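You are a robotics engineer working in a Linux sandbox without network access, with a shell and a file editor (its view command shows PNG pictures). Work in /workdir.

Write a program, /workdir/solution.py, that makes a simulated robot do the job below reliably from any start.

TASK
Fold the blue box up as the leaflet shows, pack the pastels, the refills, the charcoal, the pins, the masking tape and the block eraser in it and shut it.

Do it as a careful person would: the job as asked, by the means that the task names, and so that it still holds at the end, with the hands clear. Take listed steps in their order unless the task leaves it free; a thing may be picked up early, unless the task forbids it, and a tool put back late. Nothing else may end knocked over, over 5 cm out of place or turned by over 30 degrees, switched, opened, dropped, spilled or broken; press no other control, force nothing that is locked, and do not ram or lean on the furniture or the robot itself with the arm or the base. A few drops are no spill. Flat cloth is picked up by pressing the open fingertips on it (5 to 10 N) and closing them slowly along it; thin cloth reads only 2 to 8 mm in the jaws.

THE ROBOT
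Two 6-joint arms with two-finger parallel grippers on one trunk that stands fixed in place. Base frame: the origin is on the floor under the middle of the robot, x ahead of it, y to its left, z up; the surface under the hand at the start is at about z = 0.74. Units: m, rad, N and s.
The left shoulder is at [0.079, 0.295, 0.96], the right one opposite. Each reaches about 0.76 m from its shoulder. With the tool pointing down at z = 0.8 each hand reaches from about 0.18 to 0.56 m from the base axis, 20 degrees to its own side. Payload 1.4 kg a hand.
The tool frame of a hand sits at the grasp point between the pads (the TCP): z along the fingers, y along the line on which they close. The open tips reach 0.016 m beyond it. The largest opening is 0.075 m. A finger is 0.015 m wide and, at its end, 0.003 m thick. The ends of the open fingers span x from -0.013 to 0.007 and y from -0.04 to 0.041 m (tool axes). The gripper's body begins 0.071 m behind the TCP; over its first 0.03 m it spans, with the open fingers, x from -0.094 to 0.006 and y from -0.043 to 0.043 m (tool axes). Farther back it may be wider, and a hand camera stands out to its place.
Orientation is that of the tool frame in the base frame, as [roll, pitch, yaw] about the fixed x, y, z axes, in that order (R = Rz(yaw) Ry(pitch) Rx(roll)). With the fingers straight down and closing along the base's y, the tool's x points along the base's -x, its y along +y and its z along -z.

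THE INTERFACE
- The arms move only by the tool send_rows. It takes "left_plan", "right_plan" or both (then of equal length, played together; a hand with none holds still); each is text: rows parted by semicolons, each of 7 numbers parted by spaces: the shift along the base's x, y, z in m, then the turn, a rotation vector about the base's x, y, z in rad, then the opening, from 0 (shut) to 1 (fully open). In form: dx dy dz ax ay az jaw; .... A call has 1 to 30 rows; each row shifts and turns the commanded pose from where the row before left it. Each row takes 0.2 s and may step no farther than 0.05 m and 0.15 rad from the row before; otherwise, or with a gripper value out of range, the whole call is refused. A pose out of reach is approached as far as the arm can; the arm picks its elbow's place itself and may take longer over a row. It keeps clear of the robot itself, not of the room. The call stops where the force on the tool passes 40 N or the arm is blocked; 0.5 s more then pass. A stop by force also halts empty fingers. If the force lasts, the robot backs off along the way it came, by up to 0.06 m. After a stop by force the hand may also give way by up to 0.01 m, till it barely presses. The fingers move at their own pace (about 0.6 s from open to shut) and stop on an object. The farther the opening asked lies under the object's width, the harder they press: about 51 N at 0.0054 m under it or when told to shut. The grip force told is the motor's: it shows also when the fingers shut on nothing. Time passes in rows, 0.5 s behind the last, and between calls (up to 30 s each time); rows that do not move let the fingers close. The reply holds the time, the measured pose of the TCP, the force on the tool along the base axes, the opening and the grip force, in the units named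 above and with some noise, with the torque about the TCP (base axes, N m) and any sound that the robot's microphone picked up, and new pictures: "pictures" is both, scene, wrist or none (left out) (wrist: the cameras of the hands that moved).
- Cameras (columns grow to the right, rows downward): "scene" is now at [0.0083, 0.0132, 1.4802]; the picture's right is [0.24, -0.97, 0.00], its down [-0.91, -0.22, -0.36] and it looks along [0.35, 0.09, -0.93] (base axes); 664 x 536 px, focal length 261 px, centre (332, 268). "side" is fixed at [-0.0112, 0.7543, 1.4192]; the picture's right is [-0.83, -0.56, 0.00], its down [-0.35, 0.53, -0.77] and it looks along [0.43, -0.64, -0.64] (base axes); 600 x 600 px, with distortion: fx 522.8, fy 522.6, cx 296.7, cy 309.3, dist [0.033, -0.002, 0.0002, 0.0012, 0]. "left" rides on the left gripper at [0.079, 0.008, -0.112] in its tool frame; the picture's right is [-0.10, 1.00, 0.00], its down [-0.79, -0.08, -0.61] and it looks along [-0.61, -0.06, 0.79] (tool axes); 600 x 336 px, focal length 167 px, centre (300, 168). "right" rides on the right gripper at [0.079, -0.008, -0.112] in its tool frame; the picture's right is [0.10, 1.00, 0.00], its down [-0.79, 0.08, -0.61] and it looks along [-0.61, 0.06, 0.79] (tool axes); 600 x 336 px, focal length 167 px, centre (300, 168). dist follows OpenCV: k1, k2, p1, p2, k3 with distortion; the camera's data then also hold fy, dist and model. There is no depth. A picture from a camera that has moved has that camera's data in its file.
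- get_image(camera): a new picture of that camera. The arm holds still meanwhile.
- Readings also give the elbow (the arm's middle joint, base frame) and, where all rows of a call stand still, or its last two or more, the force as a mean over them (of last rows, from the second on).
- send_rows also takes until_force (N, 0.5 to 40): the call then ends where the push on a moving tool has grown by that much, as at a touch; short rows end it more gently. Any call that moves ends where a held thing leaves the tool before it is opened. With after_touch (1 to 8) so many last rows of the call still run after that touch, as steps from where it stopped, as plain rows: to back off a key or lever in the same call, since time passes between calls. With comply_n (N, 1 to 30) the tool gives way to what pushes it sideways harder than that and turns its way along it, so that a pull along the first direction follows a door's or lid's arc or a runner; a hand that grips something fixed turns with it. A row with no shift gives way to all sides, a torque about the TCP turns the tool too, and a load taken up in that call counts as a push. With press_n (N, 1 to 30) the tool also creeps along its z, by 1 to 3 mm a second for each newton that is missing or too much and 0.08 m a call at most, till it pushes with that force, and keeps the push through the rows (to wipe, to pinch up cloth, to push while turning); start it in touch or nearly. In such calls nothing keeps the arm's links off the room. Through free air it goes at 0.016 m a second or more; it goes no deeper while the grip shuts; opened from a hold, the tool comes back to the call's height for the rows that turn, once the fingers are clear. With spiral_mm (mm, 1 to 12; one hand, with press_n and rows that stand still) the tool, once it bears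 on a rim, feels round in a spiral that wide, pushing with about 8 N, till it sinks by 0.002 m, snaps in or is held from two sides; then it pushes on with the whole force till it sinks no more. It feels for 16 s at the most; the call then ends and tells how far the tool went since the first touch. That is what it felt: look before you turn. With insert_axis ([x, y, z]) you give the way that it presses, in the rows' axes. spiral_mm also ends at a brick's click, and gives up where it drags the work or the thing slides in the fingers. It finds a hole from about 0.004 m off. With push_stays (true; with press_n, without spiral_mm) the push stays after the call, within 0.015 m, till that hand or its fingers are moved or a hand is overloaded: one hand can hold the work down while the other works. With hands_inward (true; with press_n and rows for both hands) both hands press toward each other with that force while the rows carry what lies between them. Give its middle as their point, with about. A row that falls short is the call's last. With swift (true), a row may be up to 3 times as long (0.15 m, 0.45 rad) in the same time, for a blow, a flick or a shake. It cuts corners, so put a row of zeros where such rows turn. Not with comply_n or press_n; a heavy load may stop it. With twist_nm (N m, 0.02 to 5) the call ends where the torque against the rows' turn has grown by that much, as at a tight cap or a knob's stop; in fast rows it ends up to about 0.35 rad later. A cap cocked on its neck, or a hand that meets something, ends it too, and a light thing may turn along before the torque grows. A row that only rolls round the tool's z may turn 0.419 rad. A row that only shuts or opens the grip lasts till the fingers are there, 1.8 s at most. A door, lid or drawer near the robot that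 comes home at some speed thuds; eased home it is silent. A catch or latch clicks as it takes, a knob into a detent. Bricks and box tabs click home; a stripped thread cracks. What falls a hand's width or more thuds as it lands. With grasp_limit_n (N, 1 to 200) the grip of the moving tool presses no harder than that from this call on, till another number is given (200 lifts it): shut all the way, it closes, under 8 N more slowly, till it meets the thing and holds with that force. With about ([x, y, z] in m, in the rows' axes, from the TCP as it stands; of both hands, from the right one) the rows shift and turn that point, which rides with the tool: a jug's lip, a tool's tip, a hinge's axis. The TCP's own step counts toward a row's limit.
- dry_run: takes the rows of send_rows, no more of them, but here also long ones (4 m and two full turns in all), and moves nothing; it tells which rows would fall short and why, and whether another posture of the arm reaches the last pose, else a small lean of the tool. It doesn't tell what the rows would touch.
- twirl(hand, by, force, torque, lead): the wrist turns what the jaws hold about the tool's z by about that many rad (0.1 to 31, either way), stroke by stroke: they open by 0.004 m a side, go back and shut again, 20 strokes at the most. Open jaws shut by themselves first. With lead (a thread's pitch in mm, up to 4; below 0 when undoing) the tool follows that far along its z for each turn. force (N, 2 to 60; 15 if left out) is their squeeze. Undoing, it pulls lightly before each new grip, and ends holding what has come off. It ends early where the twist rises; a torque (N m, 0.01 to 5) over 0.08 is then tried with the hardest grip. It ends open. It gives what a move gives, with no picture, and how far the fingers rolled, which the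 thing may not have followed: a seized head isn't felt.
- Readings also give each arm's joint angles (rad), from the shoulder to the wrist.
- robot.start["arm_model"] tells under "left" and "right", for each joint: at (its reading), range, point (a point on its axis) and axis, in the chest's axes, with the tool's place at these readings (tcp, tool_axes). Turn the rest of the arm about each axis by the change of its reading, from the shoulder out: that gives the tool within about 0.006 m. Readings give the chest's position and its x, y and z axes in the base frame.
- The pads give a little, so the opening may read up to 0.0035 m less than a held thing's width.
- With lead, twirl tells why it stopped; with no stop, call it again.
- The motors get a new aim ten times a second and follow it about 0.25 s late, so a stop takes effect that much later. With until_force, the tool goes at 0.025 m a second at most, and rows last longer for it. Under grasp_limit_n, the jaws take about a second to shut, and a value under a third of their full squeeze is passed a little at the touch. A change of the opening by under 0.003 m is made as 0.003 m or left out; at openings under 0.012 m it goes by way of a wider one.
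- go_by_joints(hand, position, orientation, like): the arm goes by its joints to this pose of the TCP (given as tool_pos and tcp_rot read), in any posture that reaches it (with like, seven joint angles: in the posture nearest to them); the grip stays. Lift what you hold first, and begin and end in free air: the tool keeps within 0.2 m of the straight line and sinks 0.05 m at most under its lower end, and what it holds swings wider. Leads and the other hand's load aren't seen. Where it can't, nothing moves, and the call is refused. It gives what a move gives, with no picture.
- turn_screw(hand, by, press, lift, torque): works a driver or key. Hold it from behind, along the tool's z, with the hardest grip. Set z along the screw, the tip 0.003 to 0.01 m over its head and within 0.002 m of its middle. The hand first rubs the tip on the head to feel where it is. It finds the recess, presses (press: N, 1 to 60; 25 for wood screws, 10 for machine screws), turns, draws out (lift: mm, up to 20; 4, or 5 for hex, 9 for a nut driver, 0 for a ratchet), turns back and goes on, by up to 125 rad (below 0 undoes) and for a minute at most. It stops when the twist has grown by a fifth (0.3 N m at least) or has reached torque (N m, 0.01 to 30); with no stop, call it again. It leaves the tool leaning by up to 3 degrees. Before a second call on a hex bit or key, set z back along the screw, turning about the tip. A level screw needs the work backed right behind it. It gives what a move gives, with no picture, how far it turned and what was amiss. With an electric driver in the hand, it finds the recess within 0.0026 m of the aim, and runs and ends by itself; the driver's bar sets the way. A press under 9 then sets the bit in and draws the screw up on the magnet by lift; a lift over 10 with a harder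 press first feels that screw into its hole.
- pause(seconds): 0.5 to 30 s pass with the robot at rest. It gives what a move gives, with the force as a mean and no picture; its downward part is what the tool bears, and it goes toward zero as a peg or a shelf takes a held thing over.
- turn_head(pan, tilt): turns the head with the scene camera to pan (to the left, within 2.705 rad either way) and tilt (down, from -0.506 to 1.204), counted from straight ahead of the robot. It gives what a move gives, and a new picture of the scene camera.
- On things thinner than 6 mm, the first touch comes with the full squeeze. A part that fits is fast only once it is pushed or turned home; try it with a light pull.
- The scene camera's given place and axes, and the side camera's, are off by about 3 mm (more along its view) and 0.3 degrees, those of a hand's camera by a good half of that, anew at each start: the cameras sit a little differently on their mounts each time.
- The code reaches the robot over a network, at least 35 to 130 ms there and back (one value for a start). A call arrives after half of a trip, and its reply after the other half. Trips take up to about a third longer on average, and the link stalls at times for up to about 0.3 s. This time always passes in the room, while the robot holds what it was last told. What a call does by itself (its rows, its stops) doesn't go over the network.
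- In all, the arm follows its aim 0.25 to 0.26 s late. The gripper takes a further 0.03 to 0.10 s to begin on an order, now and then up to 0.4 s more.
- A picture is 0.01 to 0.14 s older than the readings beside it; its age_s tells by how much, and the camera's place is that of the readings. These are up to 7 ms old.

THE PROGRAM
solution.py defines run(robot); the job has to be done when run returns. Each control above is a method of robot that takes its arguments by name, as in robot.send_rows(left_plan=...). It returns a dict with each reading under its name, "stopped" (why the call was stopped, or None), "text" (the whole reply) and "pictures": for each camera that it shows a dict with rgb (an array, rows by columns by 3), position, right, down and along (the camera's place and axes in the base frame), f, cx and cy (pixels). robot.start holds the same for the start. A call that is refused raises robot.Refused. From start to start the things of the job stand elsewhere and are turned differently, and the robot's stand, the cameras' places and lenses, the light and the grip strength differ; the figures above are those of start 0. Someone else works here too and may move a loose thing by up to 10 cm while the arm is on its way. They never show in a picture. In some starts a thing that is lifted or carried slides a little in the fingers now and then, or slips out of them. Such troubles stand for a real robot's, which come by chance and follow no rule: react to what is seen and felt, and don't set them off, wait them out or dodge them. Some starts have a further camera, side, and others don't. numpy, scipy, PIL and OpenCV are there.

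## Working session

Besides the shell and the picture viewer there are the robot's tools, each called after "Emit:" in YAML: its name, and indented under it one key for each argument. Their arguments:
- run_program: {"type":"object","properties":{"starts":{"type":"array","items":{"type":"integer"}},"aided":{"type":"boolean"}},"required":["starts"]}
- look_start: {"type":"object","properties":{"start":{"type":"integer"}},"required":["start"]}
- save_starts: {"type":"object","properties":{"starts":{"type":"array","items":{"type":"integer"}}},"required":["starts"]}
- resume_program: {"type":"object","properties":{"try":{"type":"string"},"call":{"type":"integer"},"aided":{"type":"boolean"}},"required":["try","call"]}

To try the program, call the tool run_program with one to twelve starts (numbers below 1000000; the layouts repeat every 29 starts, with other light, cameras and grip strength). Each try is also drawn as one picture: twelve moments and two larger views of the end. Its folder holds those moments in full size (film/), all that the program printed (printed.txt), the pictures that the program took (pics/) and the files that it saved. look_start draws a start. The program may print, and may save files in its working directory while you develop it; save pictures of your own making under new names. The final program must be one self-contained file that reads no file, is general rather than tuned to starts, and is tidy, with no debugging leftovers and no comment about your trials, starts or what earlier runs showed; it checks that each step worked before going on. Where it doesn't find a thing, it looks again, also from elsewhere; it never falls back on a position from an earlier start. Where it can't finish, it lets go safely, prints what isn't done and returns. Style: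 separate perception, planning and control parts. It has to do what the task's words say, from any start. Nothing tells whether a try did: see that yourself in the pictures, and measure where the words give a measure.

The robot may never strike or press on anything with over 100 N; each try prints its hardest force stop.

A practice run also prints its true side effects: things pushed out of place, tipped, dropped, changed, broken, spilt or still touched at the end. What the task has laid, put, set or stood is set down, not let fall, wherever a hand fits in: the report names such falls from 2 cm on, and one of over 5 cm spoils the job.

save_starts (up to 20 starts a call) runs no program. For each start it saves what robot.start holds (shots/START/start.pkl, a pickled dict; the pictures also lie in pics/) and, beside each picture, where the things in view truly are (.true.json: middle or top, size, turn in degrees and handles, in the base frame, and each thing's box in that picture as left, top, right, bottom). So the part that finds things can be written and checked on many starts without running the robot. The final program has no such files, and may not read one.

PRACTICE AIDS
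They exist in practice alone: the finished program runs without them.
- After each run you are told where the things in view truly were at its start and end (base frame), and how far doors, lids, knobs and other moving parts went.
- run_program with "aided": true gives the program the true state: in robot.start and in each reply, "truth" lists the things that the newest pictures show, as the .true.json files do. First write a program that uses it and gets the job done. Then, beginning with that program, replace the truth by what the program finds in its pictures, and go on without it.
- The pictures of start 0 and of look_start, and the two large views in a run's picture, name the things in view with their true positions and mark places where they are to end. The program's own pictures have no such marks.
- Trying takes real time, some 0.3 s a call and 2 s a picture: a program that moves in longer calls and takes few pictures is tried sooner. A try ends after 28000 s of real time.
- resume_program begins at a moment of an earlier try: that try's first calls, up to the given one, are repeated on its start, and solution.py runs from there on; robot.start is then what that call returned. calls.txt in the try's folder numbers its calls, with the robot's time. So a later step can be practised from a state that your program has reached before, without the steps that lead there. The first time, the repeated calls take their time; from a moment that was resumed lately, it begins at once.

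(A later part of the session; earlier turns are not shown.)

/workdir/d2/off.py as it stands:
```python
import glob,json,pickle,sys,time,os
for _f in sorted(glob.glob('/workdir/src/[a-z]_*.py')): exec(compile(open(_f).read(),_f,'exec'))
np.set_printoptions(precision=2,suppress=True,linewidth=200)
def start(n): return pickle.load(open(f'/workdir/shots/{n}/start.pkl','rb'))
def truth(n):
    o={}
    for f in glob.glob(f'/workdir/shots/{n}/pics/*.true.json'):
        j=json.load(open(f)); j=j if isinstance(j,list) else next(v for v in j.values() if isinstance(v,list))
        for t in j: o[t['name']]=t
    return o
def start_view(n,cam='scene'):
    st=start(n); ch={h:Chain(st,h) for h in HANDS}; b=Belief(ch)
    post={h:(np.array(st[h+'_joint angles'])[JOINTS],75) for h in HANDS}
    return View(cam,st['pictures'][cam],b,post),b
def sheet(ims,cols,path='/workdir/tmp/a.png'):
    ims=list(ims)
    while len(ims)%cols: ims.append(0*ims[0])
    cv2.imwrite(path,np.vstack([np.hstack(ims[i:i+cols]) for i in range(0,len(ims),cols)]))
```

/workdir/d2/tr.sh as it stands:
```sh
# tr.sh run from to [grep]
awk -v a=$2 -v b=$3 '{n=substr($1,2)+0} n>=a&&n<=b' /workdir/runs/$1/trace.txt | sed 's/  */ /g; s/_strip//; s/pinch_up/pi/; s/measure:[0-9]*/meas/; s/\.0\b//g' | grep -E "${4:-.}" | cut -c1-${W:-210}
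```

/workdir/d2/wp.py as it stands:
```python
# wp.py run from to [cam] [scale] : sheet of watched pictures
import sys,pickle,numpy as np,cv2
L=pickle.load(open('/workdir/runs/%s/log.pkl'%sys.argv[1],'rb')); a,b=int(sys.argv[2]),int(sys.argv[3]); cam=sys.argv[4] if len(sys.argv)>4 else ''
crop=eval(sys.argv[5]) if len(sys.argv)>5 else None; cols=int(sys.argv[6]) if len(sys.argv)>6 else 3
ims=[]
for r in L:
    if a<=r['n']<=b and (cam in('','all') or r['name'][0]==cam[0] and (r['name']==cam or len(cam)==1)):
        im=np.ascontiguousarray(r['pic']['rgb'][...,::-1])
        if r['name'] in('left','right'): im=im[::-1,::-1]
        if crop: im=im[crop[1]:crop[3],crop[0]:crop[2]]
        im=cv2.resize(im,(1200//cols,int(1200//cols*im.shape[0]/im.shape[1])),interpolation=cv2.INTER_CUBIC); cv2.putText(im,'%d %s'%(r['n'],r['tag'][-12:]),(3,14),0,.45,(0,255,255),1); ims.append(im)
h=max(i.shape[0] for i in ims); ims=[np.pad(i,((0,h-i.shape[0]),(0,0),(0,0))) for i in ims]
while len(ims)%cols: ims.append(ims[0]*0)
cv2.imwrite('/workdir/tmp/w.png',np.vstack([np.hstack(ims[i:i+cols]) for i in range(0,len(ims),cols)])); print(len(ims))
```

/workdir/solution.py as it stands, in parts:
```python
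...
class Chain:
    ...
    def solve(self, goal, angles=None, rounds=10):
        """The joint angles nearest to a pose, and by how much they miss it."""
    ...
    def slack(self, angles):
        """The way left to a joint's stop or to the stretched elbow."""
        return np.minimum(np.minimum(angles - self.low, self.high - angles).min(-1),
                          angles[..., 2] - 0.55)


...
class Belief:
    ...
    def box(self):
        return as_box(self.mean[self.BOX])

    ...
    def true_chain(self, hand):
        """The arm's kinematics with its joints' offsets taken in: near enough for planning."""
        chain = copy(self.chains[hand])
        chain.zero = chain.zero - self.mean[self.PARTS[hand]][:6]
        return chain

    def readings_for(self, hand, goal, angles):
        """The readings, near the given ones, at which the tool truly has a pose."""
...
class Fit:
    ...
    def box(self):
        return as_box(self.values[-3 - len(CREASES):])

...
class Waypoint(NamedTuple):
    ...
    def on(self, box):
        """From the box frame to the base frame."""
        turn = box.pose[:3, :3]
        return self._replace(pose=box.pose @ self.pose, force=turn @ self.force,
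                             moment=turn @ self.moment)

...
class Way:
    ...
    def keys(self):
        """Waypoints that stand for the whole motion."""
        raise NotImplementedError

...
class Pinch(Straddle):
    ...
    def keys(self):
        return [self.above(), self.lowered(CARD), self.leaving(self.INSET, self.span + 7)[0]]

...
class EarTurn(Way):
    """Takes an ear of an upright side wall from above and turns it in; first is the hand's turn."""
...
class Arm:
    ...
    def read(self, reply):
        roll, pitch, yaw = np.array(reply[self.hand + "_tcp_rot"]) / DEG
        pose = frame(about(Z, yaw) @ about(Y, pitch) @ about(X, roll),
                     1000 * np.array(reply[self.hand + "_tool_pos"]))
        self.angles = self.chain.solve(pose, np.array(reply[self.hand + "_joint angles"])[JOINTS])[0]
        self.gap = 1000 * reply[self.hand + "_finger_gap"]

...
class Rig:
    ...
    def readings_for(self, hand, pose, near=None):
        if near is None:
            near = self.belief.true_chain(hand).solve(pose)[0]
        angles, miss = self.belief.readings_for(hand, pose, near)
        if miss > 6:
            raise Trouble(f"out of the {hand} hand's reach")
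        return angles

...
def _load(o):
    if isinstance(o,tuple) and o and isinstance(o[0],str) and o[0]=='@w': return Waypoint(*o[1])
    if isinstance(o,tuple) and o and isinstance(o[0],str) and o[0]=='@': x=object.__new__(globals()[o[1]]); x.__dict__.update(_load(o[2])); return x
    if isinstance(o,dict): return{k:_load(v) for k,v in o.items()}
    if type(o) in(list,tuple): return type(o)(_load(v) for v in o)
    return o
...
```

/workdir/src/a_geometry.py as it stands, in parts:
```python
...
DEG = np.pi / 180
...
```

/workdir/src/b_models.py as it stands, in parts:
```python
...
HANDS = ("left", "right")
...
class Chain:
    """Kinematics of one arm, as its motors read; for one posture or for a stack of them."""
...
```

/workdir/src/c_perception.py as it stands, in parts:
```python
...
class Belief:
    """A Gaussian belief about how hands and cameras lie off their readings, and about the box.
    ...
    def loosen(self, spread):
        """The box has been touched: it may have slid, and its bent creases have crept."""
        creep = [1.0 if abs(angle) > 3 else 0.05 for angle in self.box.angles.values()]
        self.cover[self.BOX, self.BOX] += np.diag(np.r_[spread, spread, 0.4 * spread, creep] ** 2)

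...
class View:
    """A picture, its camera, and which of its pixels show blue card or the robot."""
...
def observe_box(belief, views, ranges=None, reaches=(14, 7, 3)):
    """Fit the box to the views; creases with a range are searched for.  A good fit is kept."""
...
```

```bash
cd /workdir; cat src/h_skills.py src/k_job.py; cat d2/hooks.py
```

```text
# ======================================================================================
# Skills
# ======================================================================================

def drag(cell, grip, goal):
    """Draw the flat blank over the table."""
    cell.travel({hand: above.on(cell.box) for hand, above in zip(HANDS, grip.pair(HOVER))})
    cell.look("left")
    cell.go_both([grip.pair(8)], dwell=1)
    for hand in HANDS:
        cell.rig.settle(hand)
    cell.go_both([grip.pair(press=6)], step=4)
    paths = {}
    for hand, pressing in zip(HANDS, grip.pair(press=6)):
        start, end = pressing.on(cell.box), pressing.on(goal)
        way = apply(end.pose, TIP) - apply(start.pose, TIP)
        force = start.force + 3.5 * way / max(length(way), 1)
        paths[hand] = [pressing.on(cell.box.toward(goal, share))._replace(force=force)
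                       for share in (0.02, 0.5, 1)] + [end, end.shifted(z=12)]
    cell.rig.move(paths, step=12)
    cell.belief.expect_place((goal.x, goal.y, goal.yaw), 10)
    cell.go_both([grip.pair(HOVER + 20)], dwell=1)
    cell.look("left", reaches=(24, 14, 7, 3))


def slide(cell, grip, goal):
    """Move the box over the table by one of its walls."""
    hand = grip.hand
    cell.approach(hand, grip.pose(HOVER, 40))
    cell.place(hand, grip.pose(gap=40))
    if cell.shut(hand, grip.pose(), 25) > 14:
        raise Trouble("the wall is not between the fingers")
    path = [grip.pose().shifted(z=3).on(cell.box.toward(goal, share)) for share in np.linspace(0, 1, 6)]
    cell.rig.move({hand: path + [grip.pose().on(goal)]}, step=14, turn=0.05, dwell=1)
    cell.belief.expect_place((goal.x, goal.y, goal.yaw), 5)
    cell.release(hand, grip.pose(gap=40), grip.pose(HOVER + 15, 40))
    cell.look(hand)


def prepare(cell, ways, shapes=(), spots=(), press=23):
    """Choose a way, slide the box if there is no room for any, and hold it down."""
    plan = cell.planner.arrange(ways, shapes, spots, press)
    if plan.grip:
        (drag if isinstance(plan.grip, Drag) else slide)(cell, plan.grip, plan.box)
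        plan = cell.planner.arrange(ways, shapes, spots, press, stay=True)
    if plan.room < 0:
        raise Trouble("the arms have no room for it")
    if plan.hold:
        cell.hold_down(OTHER[plan.way.hand], plan.hold)
    return plan.way


def shapes_with(cell, *changes):
    return [cell.box.angles] + [cell.box.folded(change).angles for change in changes]


def pinch_up(cell, name):
    way = prepare(cell, pinches(name, max(cell.box.angles[name], 0)))
    hand = way.hand
    cell.approach(hand, way.above())
    cell.place(hand, way.lowered(16), way.lowered(9))
    cell.press(hand, way.lowered(CARD, way.PRESS))
    gap = cell.shut(hand, way.shut(), 15)
    inset = way.inset(cell.tool(hand), gap)
    cell.go(hand, *way.rolling(inset, gap), turn=0.14)
    cell.go(hand, *way.leaving(inset, gap), sudden=True, grasp_limit_n=200)
    cell.belief.expect_angles({name: 15}, 8)


def sweep_over(cell, name, peak, seconds):
    if name in SIDES:
        spots = lattice((0, -40, 40), (50, -50, 0, 100, -100, 150))
    elif name == "flap":
        spots = lattice((0, -35, 35), (150, 100, 180))
    else:
        spots = lattice((0, -40, 40), (140, 100, 240, 50))
    way = prepare(cell, sweeps(name, cell.box.angles[name], peak),
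                  shapes_with(cell, {name: 90}, {name: peak}), spots)
    hand = way.hand
    cell.approach(hand, way.above())
    cell.place(hand, way.beside(14, 3))
    cell.go(hand, way.beside(8, 0), way.at_angle(way.angle), dwell=1)
    cell.go(hand, *way.bending(), dwell=5 * seconds)
    cell.go(hand, *way.leaving())
    cell.belief.expect_angles({name: 0.57 * peak}, 8)


def turn_ear(cell, name, peak):
    side, end = np.sign(PANELS[name].hinge)
    spots = lattice((0, -50 * side, 50 * side), -end * np.array([40, 100, 150]))
    way = prepare(cell, ear_turns(name, cell.box.angles, peak),
                  shapes_with(cell, *({name: angle} for angle in (45, 90, 120, peak))), spots, 20)
    hand = way.hand
    cell.approach(hand, way.around(HOVER))
    cell.place(hand, way.around())
    cell.shut(hand, way.pose(way.first, 0), 40)
    cell.go(hand, *way.turning(way.first, peak), dwell=20)
    cell.go(hand, *way.turning(peak, 88))
    cell.release(hand, way.pose(88, 22), way.pose(88, 22, HOVER))
    cell.belief.expect_angles({name: 85}, 8)


FLOOR_SPOTS = lattice((0, -40, 40), (35, 50, 62))


def strip_angles(cell):
    return tuple(cell.box.angles[name] for name in STRIP)


def crack_strip(cell):
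    way = prepare(cell, cracks(strip_angles(cell)), shapes_with(cell), FLOOR_SPOTS)
    hand, approach, over = way.hand, way.approach(), (16, 8, 104)
    cell.approach(hand, approach[0])
    cell.place(hand, approach[1])
    cell.go(hand, *approach[2:], step=12, dwell=1)
    if not 0.7 < cell.shut(hand, way.along(way.taken, way.HELD), 200) < 6:
        raise Trouble("the inner wall is not between the fingers")
    cell.go(hand, *way.bending(way.taken, over, way.HELD, 250), dwell=5)
    cell.go(hand, *way.bending(over, way.FLATTENED, way.HELD + 2, -100))
    cell.go(hand, *way.regripping(), step=14)
    for lap in (-9, -6.5, -4):
        cell.go(hand, way.along(way.UPRIGHT, lap, 12, -60), sudden=True, dwell=2)
        short = way.beyond(cell.tool(hand)) - lap
        if abs(short) > 1:
            cell.go(hand, way.along(way.UPRIGHT, lap - short, 12, -60), dwell=1)
        cell.shut(hand, way.along(way.UPRIGHT, lap, 0, 0), 200)
        cell.go(hand, *way.bending(way.UPRIGHT, way.LEANING, lap, 380), dwell=1)
        if way.bend(cell.tool(hand)) > 20:
            break
        cell.go(hand, *way.bending(way.LEANING, way.UPRIGHT, lap, 0))
    else:
        raise Trouble("the wall top does not bend")
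    cell.go(hand, *way.bending(way.LEANING, (45, 75, 0), lap, 300),
            *way.bending((45, 75, 0), (16, 112, 0), lap, 250), dwell=15)
    cell.go(hand, *way.bending((16, 112, 0), (76, 48, 0), lap, 30))
    cell.release(hand, *(way.along((60, 55, 0), beyond, 25).opened(37) for beyond in (lap, 55)))
    cell.belief.expect_angles(dict(zip(STRIP, (42, 50, 25))), 5)


def tuck_strip(cell):
    shapes = shapes_with(cell, *(dict(zip(STRIP, (90, angle, angle))) for angle in (45, 90)))
    way = prepare(cell, tucks(), shapes, FLOOR_SPOTS, 18)
    hand = way.hand
    cell.approach(hand, way.start().shifted(0, -10, 50))
    cell.place(hand, way.start())
    cell.go(hand, *way.raising(), step=12)
    cell.go(hand, *way.rolling(), step=12, dwell=2)
    if cell.shut(hand, way.clamp(14), 200) > 12.5:
        raise Trouble("the inner wall does not come home")
    for grip in (15, 22):
        if cell.rig.clicks < 2:
            cell.shut(hand, way.clamp(26), 9)
            cell.shut(hand, way.clamp(26, 5), grip)
            cell.go(hand, way.clamp(24, grip + 4), way.clamp(20, grip + 7), step=2, dwell=2)
    cell.release(hand, way.clamp(18).opened(37), way.clamp(86).opened(37))


def press_wall_top(cell, offset):
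    way = prepare(cell, wall_presses(offset))
    cell.approach(way.hand, way.pose(HOVER + 20))
    cell.place(way.hand, way.pose(60))
    cell.press(way.hand, way.pose(press=28))
    cell.go(way.hand, way.pose(), way.pose(HOVER + 20))


def hold_front_wall(cell, way):
    cell.approach("right", way.holding(HOVER + 12, 35))
    cell.place("right", way.holding(gap=35))
    if not 4 < cell.shut("right", way.holding(), 200) < 14:
        raise Trouble("the front wall is not between the fingers")
    cell.hold("right", way.holding(force=(0, -8)))


def lift_lid(cell):
    way = prepare(cell, lid_ways(LidLift, cell.box.angles, (25, 15, 35)))
    hold_front_wall(cell, way)
    cell.approach("left", way.pose(way.back, 75, 30))
    cell.place("left", way.pose(way.back, gap=30))
    cell.shut("left", way.pose(way.back), 25)
    cell.go("left", *(way.pose(back, pull=1.3) for back in np.linspace(way.back, 50, 8)[1:]), dwell=3)
    cell.go("left", *map(way.pose, (41, 32, 24)))
    cell.release("left", way.pose(24, gap=30), way.pose(24, 65, 30))
    cell.belief.expect_angles({"back": 22}, 8)


def push_lid_up(cell):
    way = prepare(cell, lid_ways(LidPush, cell.box.angles, (25, 15, 35)))
    hold_front_wall(cell, way)
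    cell.approach("left", way.keys()[0])
    cell.place("left", way.pose(way.back, 30))
    cell.go("left", *(way.pose(back, push=1.3) for back in np.linspace(way.back, 94, 10)), dwell=15)
    cell.go("left", *map(way.pose, (80, 65, 50)), way.pose(48, 25), way.keys()[-1])
    cell.belief.expect_angles({"back": 39}, 8)


def close_lid(cell):
    way = prepare(cell, lid_ways(LidClose, cell.box.angles, (0, 10)))
    hold_front_wall(cell, way)
    cell.approach("left", way.start())
    cell.place("left", way.spanning(way.back, way.lid, out=12))
    cell.holds.clear()
    cell.go_both(way.raising(), step=15)
    cell.go_both(way.handing_over(), dwell=1)
    cell.go_both(way.lowering(), step=10, dwell=1)
    cell.place("right", *way.withdrawing())
    cell.belief.expect_angles({"back": 88, "lid": way.AJAR, "flap": way.flap}, 4)
    cell.look("right", 6)
    way = replace(way, flap=cell.box.angles["flap"])
    cell.go_both([way.ready()], dwell=1)
    for hand in HANDS:
        cell.rig.settle(hand)
    cell.go_both(way.tucking(), step=8, dwell=1)
    cell.go_both(way.pressing(), step=10, dwell=1)
    cell.go_both([(way.spanning(90, 90).shifted(0, 15, 30).opened(OPEN), way.pointing((-110, 90)))])
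    cell.belief.expect_angles({"back": 89, "lid": 91, "flap": 88}, 5)

# ======================================================================================
# The job
# ======================================================================================

def attempt(cell, ranges, skill, *arguments):
    """Try a skill; then, with the hands off, see how the creases that it moves have come to rest."""
    ran_through = True
    try:
        skill(cell, *arguments)
        cell.unhold()
    except Trouble as trouble:
        ran_through = False
        cell.let_go()
        if isinstance(trouble, Lost):
            cell.find_box(ranges=ranges)
    try:
        cell.measure(ranges)
    except Trouble:
        cell.let_go()
    return ran_through


def lift_panel(cell, name, enough=12):
    for _ in range(7):
        if cell.box.angles[name] >= enough:
            return True
        attempt(cell, {name: (0, 48, 8)}, pinch_up, name)
    return cell.box.angles[name] >= 0.75 * enough


def raise_panel(cell, name, peak, seconds, wanted, enough):
    """Bend a panel so far that it comes to rest at about the wanted angle."""
    for _ in range(4):
        if not lift_panel(cell, name):
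            return False
        attempt(cell, {name: (0, 110, 10)}, sweep_over, name, peak, seconds)
        angle = cell.box.angles[name]
        if angle >= enough:
            return True
        if angle > wanted - 25:
            peak = min(peak + (wanted - angle) / 0.6, 166)
    return cell.box.angles[name] >= enough - 6


def fold_ear(cell, name):
    for peak in (146, 152, 158):
        attempt(cell, {name: (-10, 110, 10)}, turn_ear, name, peak)
        if cell.box.angles[name] >= 72:
            return True
    return False


def lock_front_wall(cell):
    ranges = dict(zip(STRIP, [(0, 90, 15), (9, 81, 36), (8, 98, 18)]))
    for _ in range(5):
        if not is_raised(strip_angles(cell)):
            lift_panel(cell, "inner", 17)
        if attempt(cell, ranges, crack_strip):
            attempt(cell, ranges, tuck_strip)
        if is_locked(cell.box.angles):
            break
    else:
        return False
    cell.belief.expect_angles(dict(zip(STRIP, (89.5, 80, 99))), 1)
    for offset in (0, -45, 45):
        if cell.rig.clicks < 2:
            attempt(cell, {"front": (30, 90, 15)}, press_wall_top, offset)
    return is_locked(cell.box.angles)


def raise_back_wall(cell):
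    ranges = {"back": (0, 60, 10), "flap": (40, 90, 10)}
    for _ in range(6):
        attempt(cell, ranges, lift_lid if cell.box.angles["back"] < 15 else push_lid_up)
        if cell.box.angles["back"] >= 33:
            return True
    return False


def shut_box(cell):
    ranges = {"back": (30, 90, 15), "lid": (0, 96, 12)}
    for _ in range(5):
        attempt(cell, ranges, close_lid)
        if cell.box.angles["back"] + cell.box.angles["lid"] > 172:
            return True
    return False


STEPS = [
    *((f"raise the {side} side wall", raise_panel, side, 149, 5, 87, 83) for side in SIDES),
    ("lift the inner wall", lift_panel, "inner", 17),
    *((f"turn in the {side} {end} ear", fold_ear, f"{side} {end} ear")
      for end in ("front", "back") for side in SIDES),
    ("lock the front wall", lock_front_wall),
    *((f"fold the {side} lid wing", raise_panel, f"{side} wing", 152, 5, 89, 85) for side in SIDES),
    ("fold the lid flap", raise_panel, "flap", 136, 0, 66, 56),
    ("raise the back wall", raise_back_wall),
    ("shut the lid", shut_box)]


def run(robot):
    cell, left = Workcell(robot), list(STEPS)
    try:
        cell.get_ready()
        while left and left[0][1](cell, *left[0][2:]):
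            del left[0]
        cell.park(*HANDS)
    except (Trouble, Unfinished) as reason:
        print("Stopped:", reason)
        cell.let_go()
    print("Not done: " + "; ".join(step[0] for step in left) if left else "The box is packed and shut.")


# ---- development hooks
import pickle as _pk, time as _tm, traceback as _tb
_TN={'near':'left side','far':'right side','front':'front wall','top':'wall top','inner':'inner wall','back':'back wall','lid':'lid','flap':'lid flap'}
for _n,_m in(('near','left'),('far','right')): _TN.update({_n+' front ear':_m+' front ear',_n+' back ear':_m+' back ear',_n+' wing':_m+' lid wing'})
_S=dict(n=0,t=0,truth={},log=[],seen={},line=[],cell=None)
def _ab(n): return ''.join(w[0] for w in n.split()) if ' ' in n else n[:3]
def _say(*a):
    with open('trace.txt','a') as f: print('#%d'%_S['n'],*a,file=f)
_call=Rig.call
def call(s,control,**a):
    r=_call(s,control,**a); _S['n']+=1; _S['t']=r.get('time_s',_S['t']); _S['F']={h:r[h+'_ft_force'] for h in HANDS} if 'left_ft_force' in r else _S.get('F')
    if r.get('truth'): _S['truth']={t['name']:t for t in r['truth']}
    if r.get('heard'): _say('HEARD',r['heard'])
    if r.get('stopped'): _say('STOP',_where(),r['stopped'][:100])
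    if any('out of reach' in k for k in r): _say('SHORT',_where(),[(k,r[k]) for k in r if 'out of reach' in k],len(str(a.get('left_plan') or a.get('right_plan')).split(';')),'rows; apart %.0f'%apart(*(arm_balls(s.belief.chains[h],*s.postures()[h]) for h in HANDS)),[s.arms[h].angles.round(3).tolist() for h in HANDS])
    return r
Rig.call=call
def _where():
    fr=[f for f in _tb.extract_stack() if f.name in _SK]; return '%s:%d'%(fr[-1].name,fr[-1].lineno) if fr else ''
_SK='drag slide pinch_up sweep_over turn_ear crack_strip tuck_strip press_wall_top hold_front_wall lift_lid push_lid_up close_lid prepare measure get_ready let_go unhold fetch stow pack'.split()
def _tru(n): return _S['truth'].get('blue box '+_TN[n],{}).get('now')
def _cmp(cell,names):
    b=cell.box; t=_S['truth'].get('blue box'); o='box %.0f,%.0f,%.0f'%(b.x,b.y,b.yaw)
    if t: o+=' (err %.1f,%.1f,%.1f%s)'%(b.x-t['centre'][0]*1e3,b.y-t['centre'][1]*1e3,wrap(b.yaw-t['yaw'],180),' tilt %d'%t['tilt'] if t.get('tilt') else '')
    for n in CREASES:
        x=_tru(n)
        if n in names or x is not None and abs(x-b.angles[n])>5: o+=' %s%s=%.0f'%('' if n in names else '!',_ab(n),b.angles[n])+('' if x is None else '/%.0f'%x)
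    return o
_view=Workcell.view
def view(s,name):
    pic=s.rig.call('get_image',camera=name)['pictures'][name]; v=View(name,pic,s.belief,s.rig.postures()); v.rec=dict(name=name,pic=pic,post=s.rig.postures(),n=_S['n'],truth=_S['truth'],tag=_where(),mean=s.belief.mean.copy()); _S['log'].append(v.rec); return v
Workcell.view=view
_obs=Workcell.observe
def observe(s,views,**o):
    pre=(s.belief.mean.copy(),s.belief.cover.astype(np.float64)); fit=_obs(s,views,**o); R=o.get('ranges') or {}
    views[-1].rec.update(pre=pre,opts=o,count=len(views),fit=fit.values,post_mean=s.belief.mean.copy())
    _say('  see',_where(),'+'.join(v.name[0] for v in views),'%d/%d'%(fit.found.sum(),len(fit.found)),_cmp(s,R),' '.join('s%.2f'%fit.support(n) for n in R)); return fit
Workcell.observe=observe
_arr=Planner.arrange
def arrange(s,ways,*a,**k):
    p=_arr(s,ways,*a,**k); w=p.way
    _say(type(ways[0]).__name__,getattr(ways[0],'name',''),'room %.0f'%p.room,w and ' '.join('%s=%s'%(k,v if k=='hand' else round(float(v))) for k,v in vars(w).items() if k in('hand','offset','sense','tilt','first','roll','peak')),'' if not p.hold else 'hold %.0f,%.0f'%tuple(apply(p.hold.pose,TIP_CORNER)[:2]),'' if not p.grip else '-> %.0f,%.0f,%.0f by %s'%(p.box.x,p.box.y,p.box.yaw,type(p.grip).__name__)); return p
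Planner.arrange=arrange
def _dump(o):
    if type(o).__name__ in('Workcell','Rig','Arm','Chain','Belief','Ground','Camera','Box','Spot','Item'): return('@',type(o).__name__,_dump({k:v for k,v in o.__dict__.items() if k!='robot'}))
    if type(o).__name__=='Waypoint': return('@w',tuple(o))
    if isinstance(o,dict): return{k:_dump(v) for k,v in o.items()}
    if type(o) in(list,tuple): return type(o)(_dump(v) for v in o)
    return o
def _load(o):
    if isinstance(o,tuple) and o and isinstance(o[0],str) and o[0]=='@w': return Waypoint(*o[1])
    if isinstance(o,tuple) and o and isinstance(o[0],str) and o[0]=='@': x=object.__new__(globals()[o[1]]); x.__dict__.update(_load(o[2])); return x
    if isinstance(o,dict): return{k:_load(v) for k,v in o.items()}
    if type(o) in(list,tuple): return type(o)(_load(v) for v in o)
    return o
_STATES={}
def _mark(cell): _STATES[_S['n']]=_pk.dumps((_S['step'],_dump(cell)))
_att=attempt
def attempt(cell,ranges,skill,*a):
    _mark(cell); n0=_S['n']
    def wrapped(cell,*a):
        try: skill(cell,*a)
        except Trouble as e: _say('TROUBLE',type(e).__name__,str(e)[:80]); _S['line'].append('[%s %s]'%(type(e).__name__,str(e)[:60])); raise
    r=_att(cell,ranges,wrapped,*a)
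    _say('=> @%d'%n0,skill.__name__,a,_cmp(cell,ranges))
    _S['line'].append(skill.__name__[:2]+':'+','.join('%.0f'%cell.box.angles[n]+('' if _tru(n) is None or abs(_tru(n)-cell.box.angles[n])<3 else '/%.0f'%_tru(n)) for n in ranges))
    if AID: cell.belief.expect_angles({n:_tru(n) for n in CREASES if _tru(n) is not None and abs(_tru(n)-cell.box.angles[n])>4},1.5)
    return r
_go=Rig.move
def move(s,paths,**o):
    try: _go(s,paths,**o)
    finally:
        w=_where(); cell=_S['cell']; F=_S['F']
        if w.split(':')[0] in WATCH:
            for cam in CAMS:
                cam={'w':list(paths)[0],'o':OTHER[list(paths)[0]]}.get(cam,cam); _S['log'].append(dict(name=cam,pic=s.call('get_image',camera=cam)['pictures'][cam],n=_S['n'],truth=_S['truth'],tag=w,watch=1))
            t=_S['truth']; b=t.get('blue box'); to=invert(cell.box.pose); out=''
            for h in paths:
                a=s.arms[h]; out+=' |%s '%h[0]+' '.join('%.0f,%.0f,%.1f'%tuple(apply(to@s.tool(h),[-1.5,k*a.gap/2,16.5])) for k in((1,-1) if a.gap>2 else (0,)))+' g%.1f'%a.gap+' F%.0f,%.0f,%.0f'%tuple(F[h])
            if b: out+=' |box %.0f,%.0f,%.0f y%.0f t%.0f'%(*np.array(b['centre'])*1e3,b['yaw'],b.get('tilt',0))
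            ch={n:_tru(n) for n in CREASES if _tru(n) is not None and abs(_tru(n)-_S['seen'].get(n,0))>0.9}; _S['seen'].update(ch)
            _say('    ',w,out,' '.join('%s=%.0f'%(_ab(n),x) for n,x in ch.items()))
Rig.move=move
_ls=Arm.learn_sag
def learn_sag(s,t):
    _S.setdefault('sag',[]).append((s.hand,_S['n'],_where(),s.angles.copy(),s.commanded.copy(),s.expected.copy(),s.aimed.copy(),s.sag.copy(),s.wanted.copy(),s.wrench.copy())); _ls(s,t)
Arm.learn_sag=learn_sag
AID=False; WATCH=(); CAMS=('w',); RESUME=None; UNTIL=99; SKIP=()
def run(robot):
    t0=_tm.process_time(); first=0
    try:
        if RESUME:
            first,d=_pk.loads(_pk.load(open('/workdir/runs/%s/states.pkl'%RESUME[0],'rb'))[RESUME[1]]); cell=_S['cell']=_load(d); cell.rig.robot=robot; _S['n']=RESUME[1]
            for h in HANDS: cell.rig.arms[h].chain=cell.belief.chains[h]
            cell.rig.belief=cell.belief
            if len(RESUME)>2: first=RESUME[2]
        else: cell=_S['cell']=Workcell(robot); cell.get_ready()
        for k,st in enumerate(STEPS):
            if k<first or k>UNTIL or k in SKIP: continue
            _S['step']=k; _say('STEP',k,st[0]); _S['line'].append('| %d@%d'%(k,_S['n'])); _mark(cell)
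            if not st[1](cell,*st[2:]): _S['line'].append('FAILED'); break
        else: _S['step']=min(UNTIL,k)+1; _mark(cell); _S['line'].append('| END@%d'%_S['n'])
        cell.park(*HANDS)
    except (Trouble,Unfinished) as e: _S['line'].append('STOPPED %r'%e); cell.let_go()
    except Exception: print(_tb.format_exc()[-900:])
    finally:
        print(' '.join(_S['line']),'t=%.0f cpu=%.0f'%(_S['t'],_tm.process_time()-t0)); _pk.dump(_STATES,open('states.pkl','wb')); _pk.dump(_S['log'],open('log.pkl','wb')); _pk.dump(_S.get('sag'),open('sag.pkl','wb'))
```

```bash
cd /workdir; cat d2/f.sh; bash d2/f.sh 071_start4 120 150; echo; bash d2/f.sh 071_start1 225 275; grep -n "send_rows" runs/071_start4/calls.txt | sed -n 1,3p | cut -c1-200; cat d2/mock.py | head -70
```

```text
bash /workdir/d2/tr.sh $1 $2 $3 "$4" | sed 's/|box[^|]*y[-0-9]* t/|t/; s/|t0 /|/' | sed "${5:-s/|l [^|]*//}" | cut -c1-170
#126 see meas r 301/364 box 475,-199,-10 (err -3.3,-1.1,-0.2) nea=85/85 s0.72
#126 => @108 sweep_over ('near', np.float64(158.20159782211016), 5) box 475,-199,-10 (err -3.3,-1.1,-0.2) nea=85/85
#126 STEP 1 raise the far side wall
#126 Pinch far room 20 hand=right offset=0 sense=-1 roll=44 -> 375,-150,0 by WallGrip
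#128 see slide:2032 r 170/178 box 474,-197,-10 (err -3.8,1.4,-0.1) 
#130 TROUBLE Trouble the wall is not between the fingers
#134 see meas r 160/181 box 473,-198,-10 (err -4.6,0.2,-0.5) far=1/0 s0.88
#134 => @126 pi ('far',) box 473,-198,-10 (err -4.6,0.2,-0.5) far=1/0
#134 Pinch far room 20 hand=right offset=0 sense=-1 roll=44 -> 375,-150,0 by WallGrip
#136 see slide:2032 r 170/176 box 474,-197,-10 (err -4.1,1.2,-0.3) 
#141 see slide:2040 r 181/185 box 373,-152,-1 (err -6,0.2,-0.7) 
#141 Pinch far room 20 hand=right offset=0 sense=1 roll=44 
#144 see pi:2063 r 146/153 box 375,-150,-0 (err -3.6,1.9,-0.5) 

#227 see meas l 160/162 box 364,-84,-3 (err -0.5,-0.5,0.1) nbe=83/84 s1.00
#227 => @209 turn_ear ('near back ear', 146) box 364,-84,-3 (err -0.5,-0.5,0.1) nbe=83/84
#227 STEP 6 turn in the far back ear
#227 EarTurn far back ear room 20 hand=left first=0 peak=146 hold -50,-100 -> 365,-75,0 by WallGrip
#229 see slide:2032 l 142/148 box 364,-83,-3 (err -0.8,0.5,0.1) 
#234 see slide:2040 l 154/160 box 365,-75,-0 (err -1.8,1.9,-0.2) 
#234 EarTurn far back ear room 20 hand=left first=0 peak=146 hold -50,-100 
#237 see prepare:2052 r 145/147 box 366,-76,-0 (err -1.2,1.1,-0.2) 
#242 see turn_ear:2097 l 62/173 box 366,-76,-0 (err -1.2,1.1,-0.2) 
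#242 TROUBLE Lost the box is not where it was
#247 see s 333/347 box 364,-83,-1 (err -0.5,-0.5,-0.6) fbe=-7 s1.00
#249 see meas l 158/163 box 363,-81,-1 (err -0.8,0.6,-0.7) fbe=-7/-6 s1.00
#249 => @227 turn_ear ('far back ear', 146) box 363,-81,-1 (err -0.8,0.6,-0.7) fbe=-7/-6
#249 EarTurn far back ear room 15 hand=left first=0 peak=152 hold -50,-100 
#252 see prepare:2052 r 134/135 box 363,-81,-0 (err -1.1,0.7,-0.5) 
#254 TROUBLE Trouble out of the left hand's reach
#258 see meas l 162/168 box 362,-83,-1 (err 0.3,1.3,-0.8) fbe=-7/-6 s1.00
#258 => @249 turn_ear ('far back ear', 152) box 362,-83,-1 (err 0.3,1.3,-0.8) fbe=-7/-6
#258 EarTurn far back ear room 15 hand=left first=0 peak=158 hold -50,-100 
#261 see prepare:2052 r 143/145 box 361,-84,-1 (err -1.1,0.3,-0.7) 
#263 TROUBLE Trouble out of the left hand's reach
#267 see meas l 150/194 box 363,-84,-1 (err -0.1,-0.1,-0.8) fbe=110/-6 s0.15
#270 see meas l+r 308/312 box 363,-85,-1 (err 0,-0.7,-0.8) fbe=-6/-6 s1.00
#270 => @258 turn_ear ('far back ear', 158) box 363,-85,-1 (err 0,-0.7,-0.8) fbe=-6/-6
1:1 4.2 s send_rows
4:4 10.3 s send_rows
7:7 14.2 s send_rows
# mock.py [first-last step] starts... : planning with ideal arms and no vision
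exec(open('/workdir/d2/off.py').read())
import traceback
Arm.PLAY=np.zeros(6); Arm.STIFFNESS=Arm.STIFFNESS*1e9; Belief.ARM_MEAN=Belief.ARM_MEAN*0
V=os.environ.get('V'); LOG=[]; TIGHT={}
def _play(s,tracks,dwell,**k):
    s.n=getattr(s,'n',0)+1; cell=CELL[0]
    fr=[f for f in traceback.extract_stack() if 'skills' in f.filename or 'job' in f.filename]; loc='%s:%d'%(fr[-1].name,fr[-1].lineno) if fr else 'lib'
    Q={h:np.array([p[0] for p in tracks[h]]) if h in tracks else s.arms[h].angles[None] for h in HANDS}
    G={h:np.array([p[1] for p in tracks[h]],float) if h in tracks else np.array([s.arms[h].gap],float) for h in HANDS}
    B={h:arm_balls(s.belief.chains[h],Q[h],G[h]) for h in HANDS}; s.t=getattr(s,'t',0)+0.6+0.2*(max(map(len,Q.values()))+dwell)
    def note(k,v,lim):
        if v<lim and v<TIGHT.get((loc,k),99): TIGHT[loc,k]=v
    note('arms',apart(B['left'],B['right']).min(),12)
    for h in tracks:
        ch=s.belief.chains[h]; note('body',off_trunk(B[h]).min(),6); note('joint',100*ch.slack(Q[h]).min(),3)
        if 'close_lid' not in loc: P=apply(invert(cell.box.pose)@ch.forward(Q[h])[0],HAND_BODY); note('hull',min(off_card(P,slabs([cell.box.angles])).min(),P[...,2].min()-5),5)
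        a=s.arms[h]; a.angles=a.wanted=a.expected=a.aimed=a.commanded=Q[h][-1]; a.opening=G[h][-1]; a.gap=max(G[h][-1],9); a.wrench=tracks[h][-1][2]
        if 'pinch' in loc and G[h][-1]==0: a.gap=46
Rig._play=_play
Workcell.look=lambda s,*a,**k:None
def measure(s,ranges):
    L=s.planner.lookouts(ranges,s.hand_cameras); _,h,w=L[0]; s.park(OTHER[h]); s.travel({h:w})
    if V: print('   lookout',[(round(float(x[0]),1),x[1][0]) for x in L])
    if 'inner' in ranges and len(ranges)==1: s.belief.expect_angles({'inner':21},1)
    for n in ranges:
        if n in SIDES or 'wing' in n:
            if s.box.angles[n]>50: s.belief.expect_angles({n:86},1)
Workcell.measure=measure
def mock_ground(n,box):
    v,b=start_view(n); g=survey_ground(v,box); m=np.ones(g.distance.shape,np.uint8); T=truth(n)
    for k,t in T.items():
        if k.endswith('pad'):
            P=lattice((-.5,.5),(-.5,.5))[[0,1,3,2]]*t['size'][:2]@about(Z,t['yaw'])[:2,:2].T*1e3+np.array(t['centre'][:2])*1e3
            cv2.fillPoly(m,[np.rint((P-(MAP_X[0],MAP_Y[0]))/4)[:,::-1].astype(np.int32)],0)
    for k,items in(('felt',('pastels','charcoal','masking tape')),('cork',('refills','pins','block eraser'))):
        if k+' pad' not in T:
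            C=np.array([T[i]['centre'][:2] for i in items if i in T])*1e3; y=T[next(i for i in items if i in T)]['yaw']
            if len(C)==3:
                e=np.linalg.svd(C-C.mean(0))[2]; P=lattice((-130,130),(-58,58))[[0,1,3,2]]@e+C.mean(0)
                cv2.fillPoly(m,[np.rint((P-(MAP_X[0],MAP_Y[0]))/4)[:,::-1].astype(np.int32)],0)
            else: print('no',k,'pad',n)
    g.distance=4*(cv2.distanceTransform(m,cv2.DIST_L2,5)-0.5); return g
_arr=Planner.arrange
def arrange(s,ways,*a,**k):
    t0=time.time(); p=_arr(s,ways,*a,**k); w=p.way
    d=type(ways[0]).__name__[:5]+' '+''.join(x[0] for x in getattr(ways[0],'name','').split())
    if p.grip: LOG.append('%s>%.0f,%.0f,%.0f'%(d,p.box.x,p.box.y,p.box.yaw))
    elif p.room<10: LOG.append('%s!%.0f'%(d,p.room))
    if V: print(d,'room %.0f score %.0f'%(p.room,p.score),w and {k:v for k,v in vars(w).items() if k in('hand','offset','sense','tilt','first')},p.hold and apply(p.hold.pose,TIP_CORNER).round(),'%.1fs'%(time.time()-t0))
    return p
Planner.arrange=arrange
def attempt(cell,ranges,skill,*a): skill(cell,*a); cell.unhold(); cell.measure(ranges)
class Fake: pass
CELL=[0]; exec(os.environ.get('X',''))
for n in map(int,sys.argv[1:]):
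    t0=time.time(); LOG.clear(); TIGHT.clear(); r=Fake(); r.start=start(n); c=CELL[0]=Workcell(r); t=truth(n)['blue box']
    c.belief.expect_place((t['centre'][0]*1e3,t['centre'][1]*1e3,t['yaw']),1); c.ground=mock_ground(n,c.box); b0=c.box
    for h in HANDS:
        v,b=start_view(n,h); c.hand_cameras[h]=(replace(v.told,pose=invert(b.chains[h].forward(c.rig.arms[h].angles)[0])@v.told.pose),v.free)
    try:
        c.rig.swing({h:[c.rig.readings_for(h,PARKED[h].pose)] for h in HANDS},PARKED)
        for st in STEPS:
            if not st[1](c,*st[2:]): LOG.append('FALSE '+st[0]); break
    except Trouble as e: LOG.append('TROUBLE %s %s'%(st[0],e))
    print(n,'(%.0f,%.0f,%.0f)'%(b0.x,b0.y,b0.yaw),'; '.join(LOG),'|',' '.join('%s %s %.0f'%(*k,v) for k,v in TIGHT.items()),'| %d calls %.0fs cpu %.0f'%(c.rig.n,c.rig.t,time.time()-t0),flush=True)
```

```bash
cd /workdir; export OMP_NUM_THREADS=1 OPENBLAS_NUM_THREADS=1; cat d2/off.py | head -30; cat > tmp/r1.py <<'P'
exec(open('/workdir/solution.py').read())
import pickle
st=pickle.load(open('/workdir/runs/071_start1/states.pkl','rb'))
first,d=pickle.loads(st[249]); cell=_load(d)
name='far back ear'
for first in (0,8,16):
  way=EarTurn('left',0,name,cell.box.angles[name],cell.box.angles['far'],first,152)
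  ch=cell.belief.true_chain('left')
  for w in way.keys()[:4]:
    a,m=ch.solve(w.on(cell.box).pose); a2,m2=cell.belief.readings_for('left',w.on(cell.box).pose,a)
    print(a.round(2),m.round(2),a2.round(2),m2.round(2),ch.slack(a).round(2))
print(ch.low,ch.high, cell.belief.mean[:6])
P
python3 tmp/r1.py; python3 d2/wp.py 071_start1 236 243 left "(0,0,600,336)" 2
```

```text
import glob,json,pickle,sys,time,os
for _f in sorted(glob.glob('/workdir/src/[a-z]_*.py')): exec(compile(open(_f).read(),_f,'exec'))
np.set_printoptions(precision=2,suppress=True,linewidth=200)
def start(n): return pickle.load(open(f'/workdir/shots/{n}/start.pkl','rb'))
def truth(n):
    o={}
    for f in glob.glob(f'/workdir/shots/{n}/pics/*.true.json'):
        j=json.load(open(f)); j=j if isinstance(j,list) else next(v for v in j.values() if isinstance(v,list))
        for t in j: o[t['name']]=t
    return o
def start_view(n,cam='scene'):
    st=start(n); ch={h:Chain(st,h) for h in HANDS}; b=Belief(ch)
    post={h:(np.array(st[h+'_joint angles'])[JOINTS],75) for h in HANDS}
    return View(cam,st['pictures'][cam],b,post),b
def sheet(ims,cols,path='/workdir/tmp/a.png'):
    ims=list(ims)
    while len(ims)%cols: ims.append(0*ims[0])
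    cv2.imwrite(path,np.vstack([np.hstack(ims[i:i+cols]) for i in range(0,len(ims),cols)]))
[ 0.66  1.16  0.65  1.4   1.58 -0.96] 0.01 [ 0.64  1.35  0.25  1.54  1.56 -0.97] 18.22 0.1
[ 0.66  1.2   0.8   1.21  1.58 -0.96] 0.0 [ 0.64  1.3   0.58  1.32  1.56 -0.97] 0.0 0.25
[0.66 1.11 0.74 1.35 1.58 0.58] 0.0 [0.64 1.23 0.5  1.47 1.56 0.57] 0.01 0.18
[ 0.66  1.16  0.87  1.18  1.58 -0.95] 0.0 [ 0.65  1.24  0.69  1.26  1.56 -0.97] 0.0 0.32
[ 0.65  1.2   0.56  1.44  1.58 -0.82] 0.0 [ 0.63  1.47  0.03  1.54  1.57 -0.84] 4.43 0.01
[ 0.65  1.23  0.73  1.25  1.58 -0.82] 0.0 [ 0.63  1.36  0.46  1.38  1.56 -0.84] 0.01 0.18
[0.66 1.11 0.74 1.35 1.58 0.58] 0.0 [0.64 1.23 0.5  1.47 1.56 0.57] 0.01 0.18
[ 0.66  1.16  0.87  1.18  1.58 -0.81] 0.0 [ 0.65  1.24  0.69  1.27  1.56 -0.83] 0.0 0.32
[ 0.64  1.26  0.44  1.5   1.58 -0.69] 0.01 [ 0.62  1.34  0.29  1.54  1.57 -0.71] 16.04 -0.11
[ 0.64  1.26  0.66  1.28  1.58 -0.69] 0.01 [ 0.62  1.47  0.24  1.49  1.56 -0.71] 0.54 0.11
[0.66 1.11 0.74 1.35 1.58 0.58] 0.0 [0.64 1.23 0.5  1.47 1.56 0.57] 0.01 0.18
[ 0.66  1.16  0.87  1.18  1.58 -0.67] 0.0 [ 0.65  1.24  0.69  1.27  1.56 -0.69] 0.0 0.32
[-2.58309 -1.53589  0.03491 -1.53589  0.03491 -2.05949] [3.01942 2.05949 3.05433 1.53589 3.10669 2.05949] [ 0.00032389 -0.00318252  0.00085143 -0.06160779 -0.00436784  0.0303275 ]
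2
```

View /workdir/tmp/w.png

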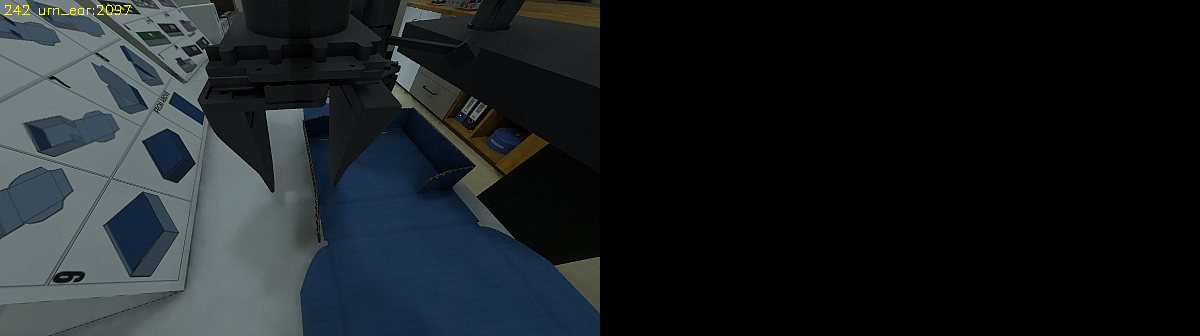

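```bash
cd /workdir; sed -n 236,247p runs/071_start1/calls.txt | cut -c1-150; cat d2/wp.py; ls runs/071_start1 runs/071_start1/pics | head -20
```

```text
236 570.7 s send_rows
237 570.8 s get_image
238 572.1 s send_rows
239 573.1 s send_rows
240 575.3 s send_rows
241 579.3 s send_rows
242 579.4 s get_image
243 581.9 s send_rows
244 587.3 s send_rows
245 591.3 s send_rows
246 592.3 s turn_head
247 592.4 s get_image
# wp.py run from to [cam] [scale] : sheet of watched pictures
import sys,pickle,numpy as np,cv2
L=pickle.load(open('/workdir/runs/%s/log.pkl'%sys.argv[1],'rb')); a,b=int(sys.argv[2]),int(sys.argv[3]); cam=sys.argv[4] if len(sys.argv)>4 else ''
crop=eval(sys.argv[5]) if len(sys.argv)>5 else None; cols=int(sys.argv[6]) if len(sys.argv)>6 else 3
ims=[]
for r in L:
    if a<=r['n']<=b and (cam in('','all') or r['name'][0]==cam[0] and (r['name']==cam or len(cam)==1)):
        im=np.ascontiguousarray(r['pic']['rgb'][...,::-1])
        if r['name'] in('left','right'): im=im[::-1,::-1]
        if crop: im=im[crop[1]:crop[3],crop[0]:crop[2]]
        im=cv2.resize(im,(1200//cols,int(1200//cols*im.shape[0]/im.shape[1])),interpolation=cv2.INTER_CUBIC); cv2.putText(im,'%d %s'%(r['n'],r['tag'][-12:]),(3,14),0,.45,(0,255,255),1); ims.append(im)
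h=max(i.shape[0] for i in ims); ims=[np.pad(i,((0,h-i.shape[0]),(0,0),(0,0))) for i in ims]
while len(ims)%cols: ims.append(ims[0]*0)
cv2.imwrite('/workdir/tmp/w.png',np.vstack([np.hstack(ims[i:i+cols]) for i in range(0,len(ims),cols)])); print(len(ims))
runs/071_start1:
calls.txt
film
film.png
log.pkl
pics
printed.txt
sag.pkl
solution.py
states.pkl
trace.txt

runs/071_start1/pics:
000_left.json
000_left.png
000_right.json
000_right.png
000_scene.json
000_scene.png
000_side.json
```

```bash
cd /workdir; export OMP_NUM_THREADS=1 OPENBLAS_NUM_THREADS=1; cat > tmp/r2.py <<'P'
exec(open('/workdir/d2/off.py').read())
L=pickle.load(open('/workdir/runs/071_start1/log.pkl','rb')); r=[x for x in L if x['n']==242][0]
st=start(1); ch={h:Chain(st,h) for h in HANDS}
print(r['post'], r['truth']['blue box']['centre'], r['pic'].get('age_s'))
for spread,re in((0,(14,7,3)),(8,(24,14,7,3))):
    b=Belief(ch); b.mean,b.cover=r['pre'][0].copy(),r['pre'][1].copy(); b.loosen(spread)
    v=View(r['name'],r['pic'],b,r['post']); f=observe_box(b,[v],reaches=re); print(f.found.sum(),len(f.found),f.values[:9],v.link@r['pre'][0])
    b=Belief(ch); b.mean,b.cover=r['pre'][0].copy(),r['pre'][1].copy(); b.loosen(spread)
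    v=View(r['name'],r['pic'],b,r['post']); v.noise=v.noise*40; f=observe_box(b,[v],reaches=re); print(f.found.sum(),len(f.found),f.values[:9], (f.values[3:6]-(v.link@r['pre'][0])[3:])/DEG)
P
python3 tmp/r2.py
```

```text
{'left': (array([ 0.63,  1.32,  0.34,  1.54,  1.55, -0.98]), 50.0), 'right': (array([0.3 , 0.43, 2.3 , 0.37, 1.58, 1.3 ]), 14.6)} [0.367, -0.077, 0.742] 0.087
51 173 [ -0.09  -8.87   0.07  -0.04  -0.06   0.03 359.6  -67.31   4.59] [-1.34 -6.8  -2.73 -0.03 -0.05  0.03]
107 193 [ 13.3   -7.55  18.38  -0.08  -0.12   0.04 363.83 -79.34   0.37] [-3.01 -3.57  0.4 ]
132 177 [  2.06 -10.51   3.47  -0.06  -0.07   0.03 352.22 -60.23   1.12] [-1.34 -6.8  -2.73 -0.03 -0.05  0.03]
190 197 [ 13.81 -18.28  24.86  -0.1   -0.15   0.03 366.49 -75.74  -0.34] [-4.13 -5.44 -0.02]
```

```bash
cd /workdir; export OMP_NUM_THREADS=1 OPENBLAS_NUM_THREADS=1; sed -n 126,141p runs/071_start4/calls.txt | tr '\n' ';'; python3 d2/wp.py 071_start4 127 141 right "(100,0,500,336)" 4; bash d2/f.sh 066_start1 100 112
```

```text
126 311.1 s get_image;127 316.7 s send_rows;128 316.7 s get_image;129 318.0 s send_rows;130 319.8 s send_rows;131 321.9 s send_rows;132 325.3 s send_rows;133 329.5 s send_rows;134 329.6 s get_image;135 334.4 s send_rows;136 334.4 s get_image;137 335.7 s send_rows;138 337.4 s send_rows;139 340.6 s send_rows;140 342.4 s send_rows;141 342.4 s get_image;4
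#104 see meas l 112/148 box 418,-94,16 (err -2.9,-1.1,-0.5) nea=87/88 !nfe=0/-11 !nbe=0/-11 s0.67
#104 => @86 sweep_over ('near', np.float64(156.58514231095853), 5) box 418,-94,16 (err -2.9,-1.1,-0.5) nea=87/88 !nfe=0/-11 !nbe=0/-11
#104 STEP 1 raise the far side wall
#104 Pinch far room 20 hand=right offset=0 sense=-1 roll=44 -> 365,-75,0 by WallGrip
#107 see slide:2015 r 159/164 box 416,-93,15 (err -5.4,0.2,-0.6) 
#109 TROUBLE Trouble the wall is not between the fingers
```

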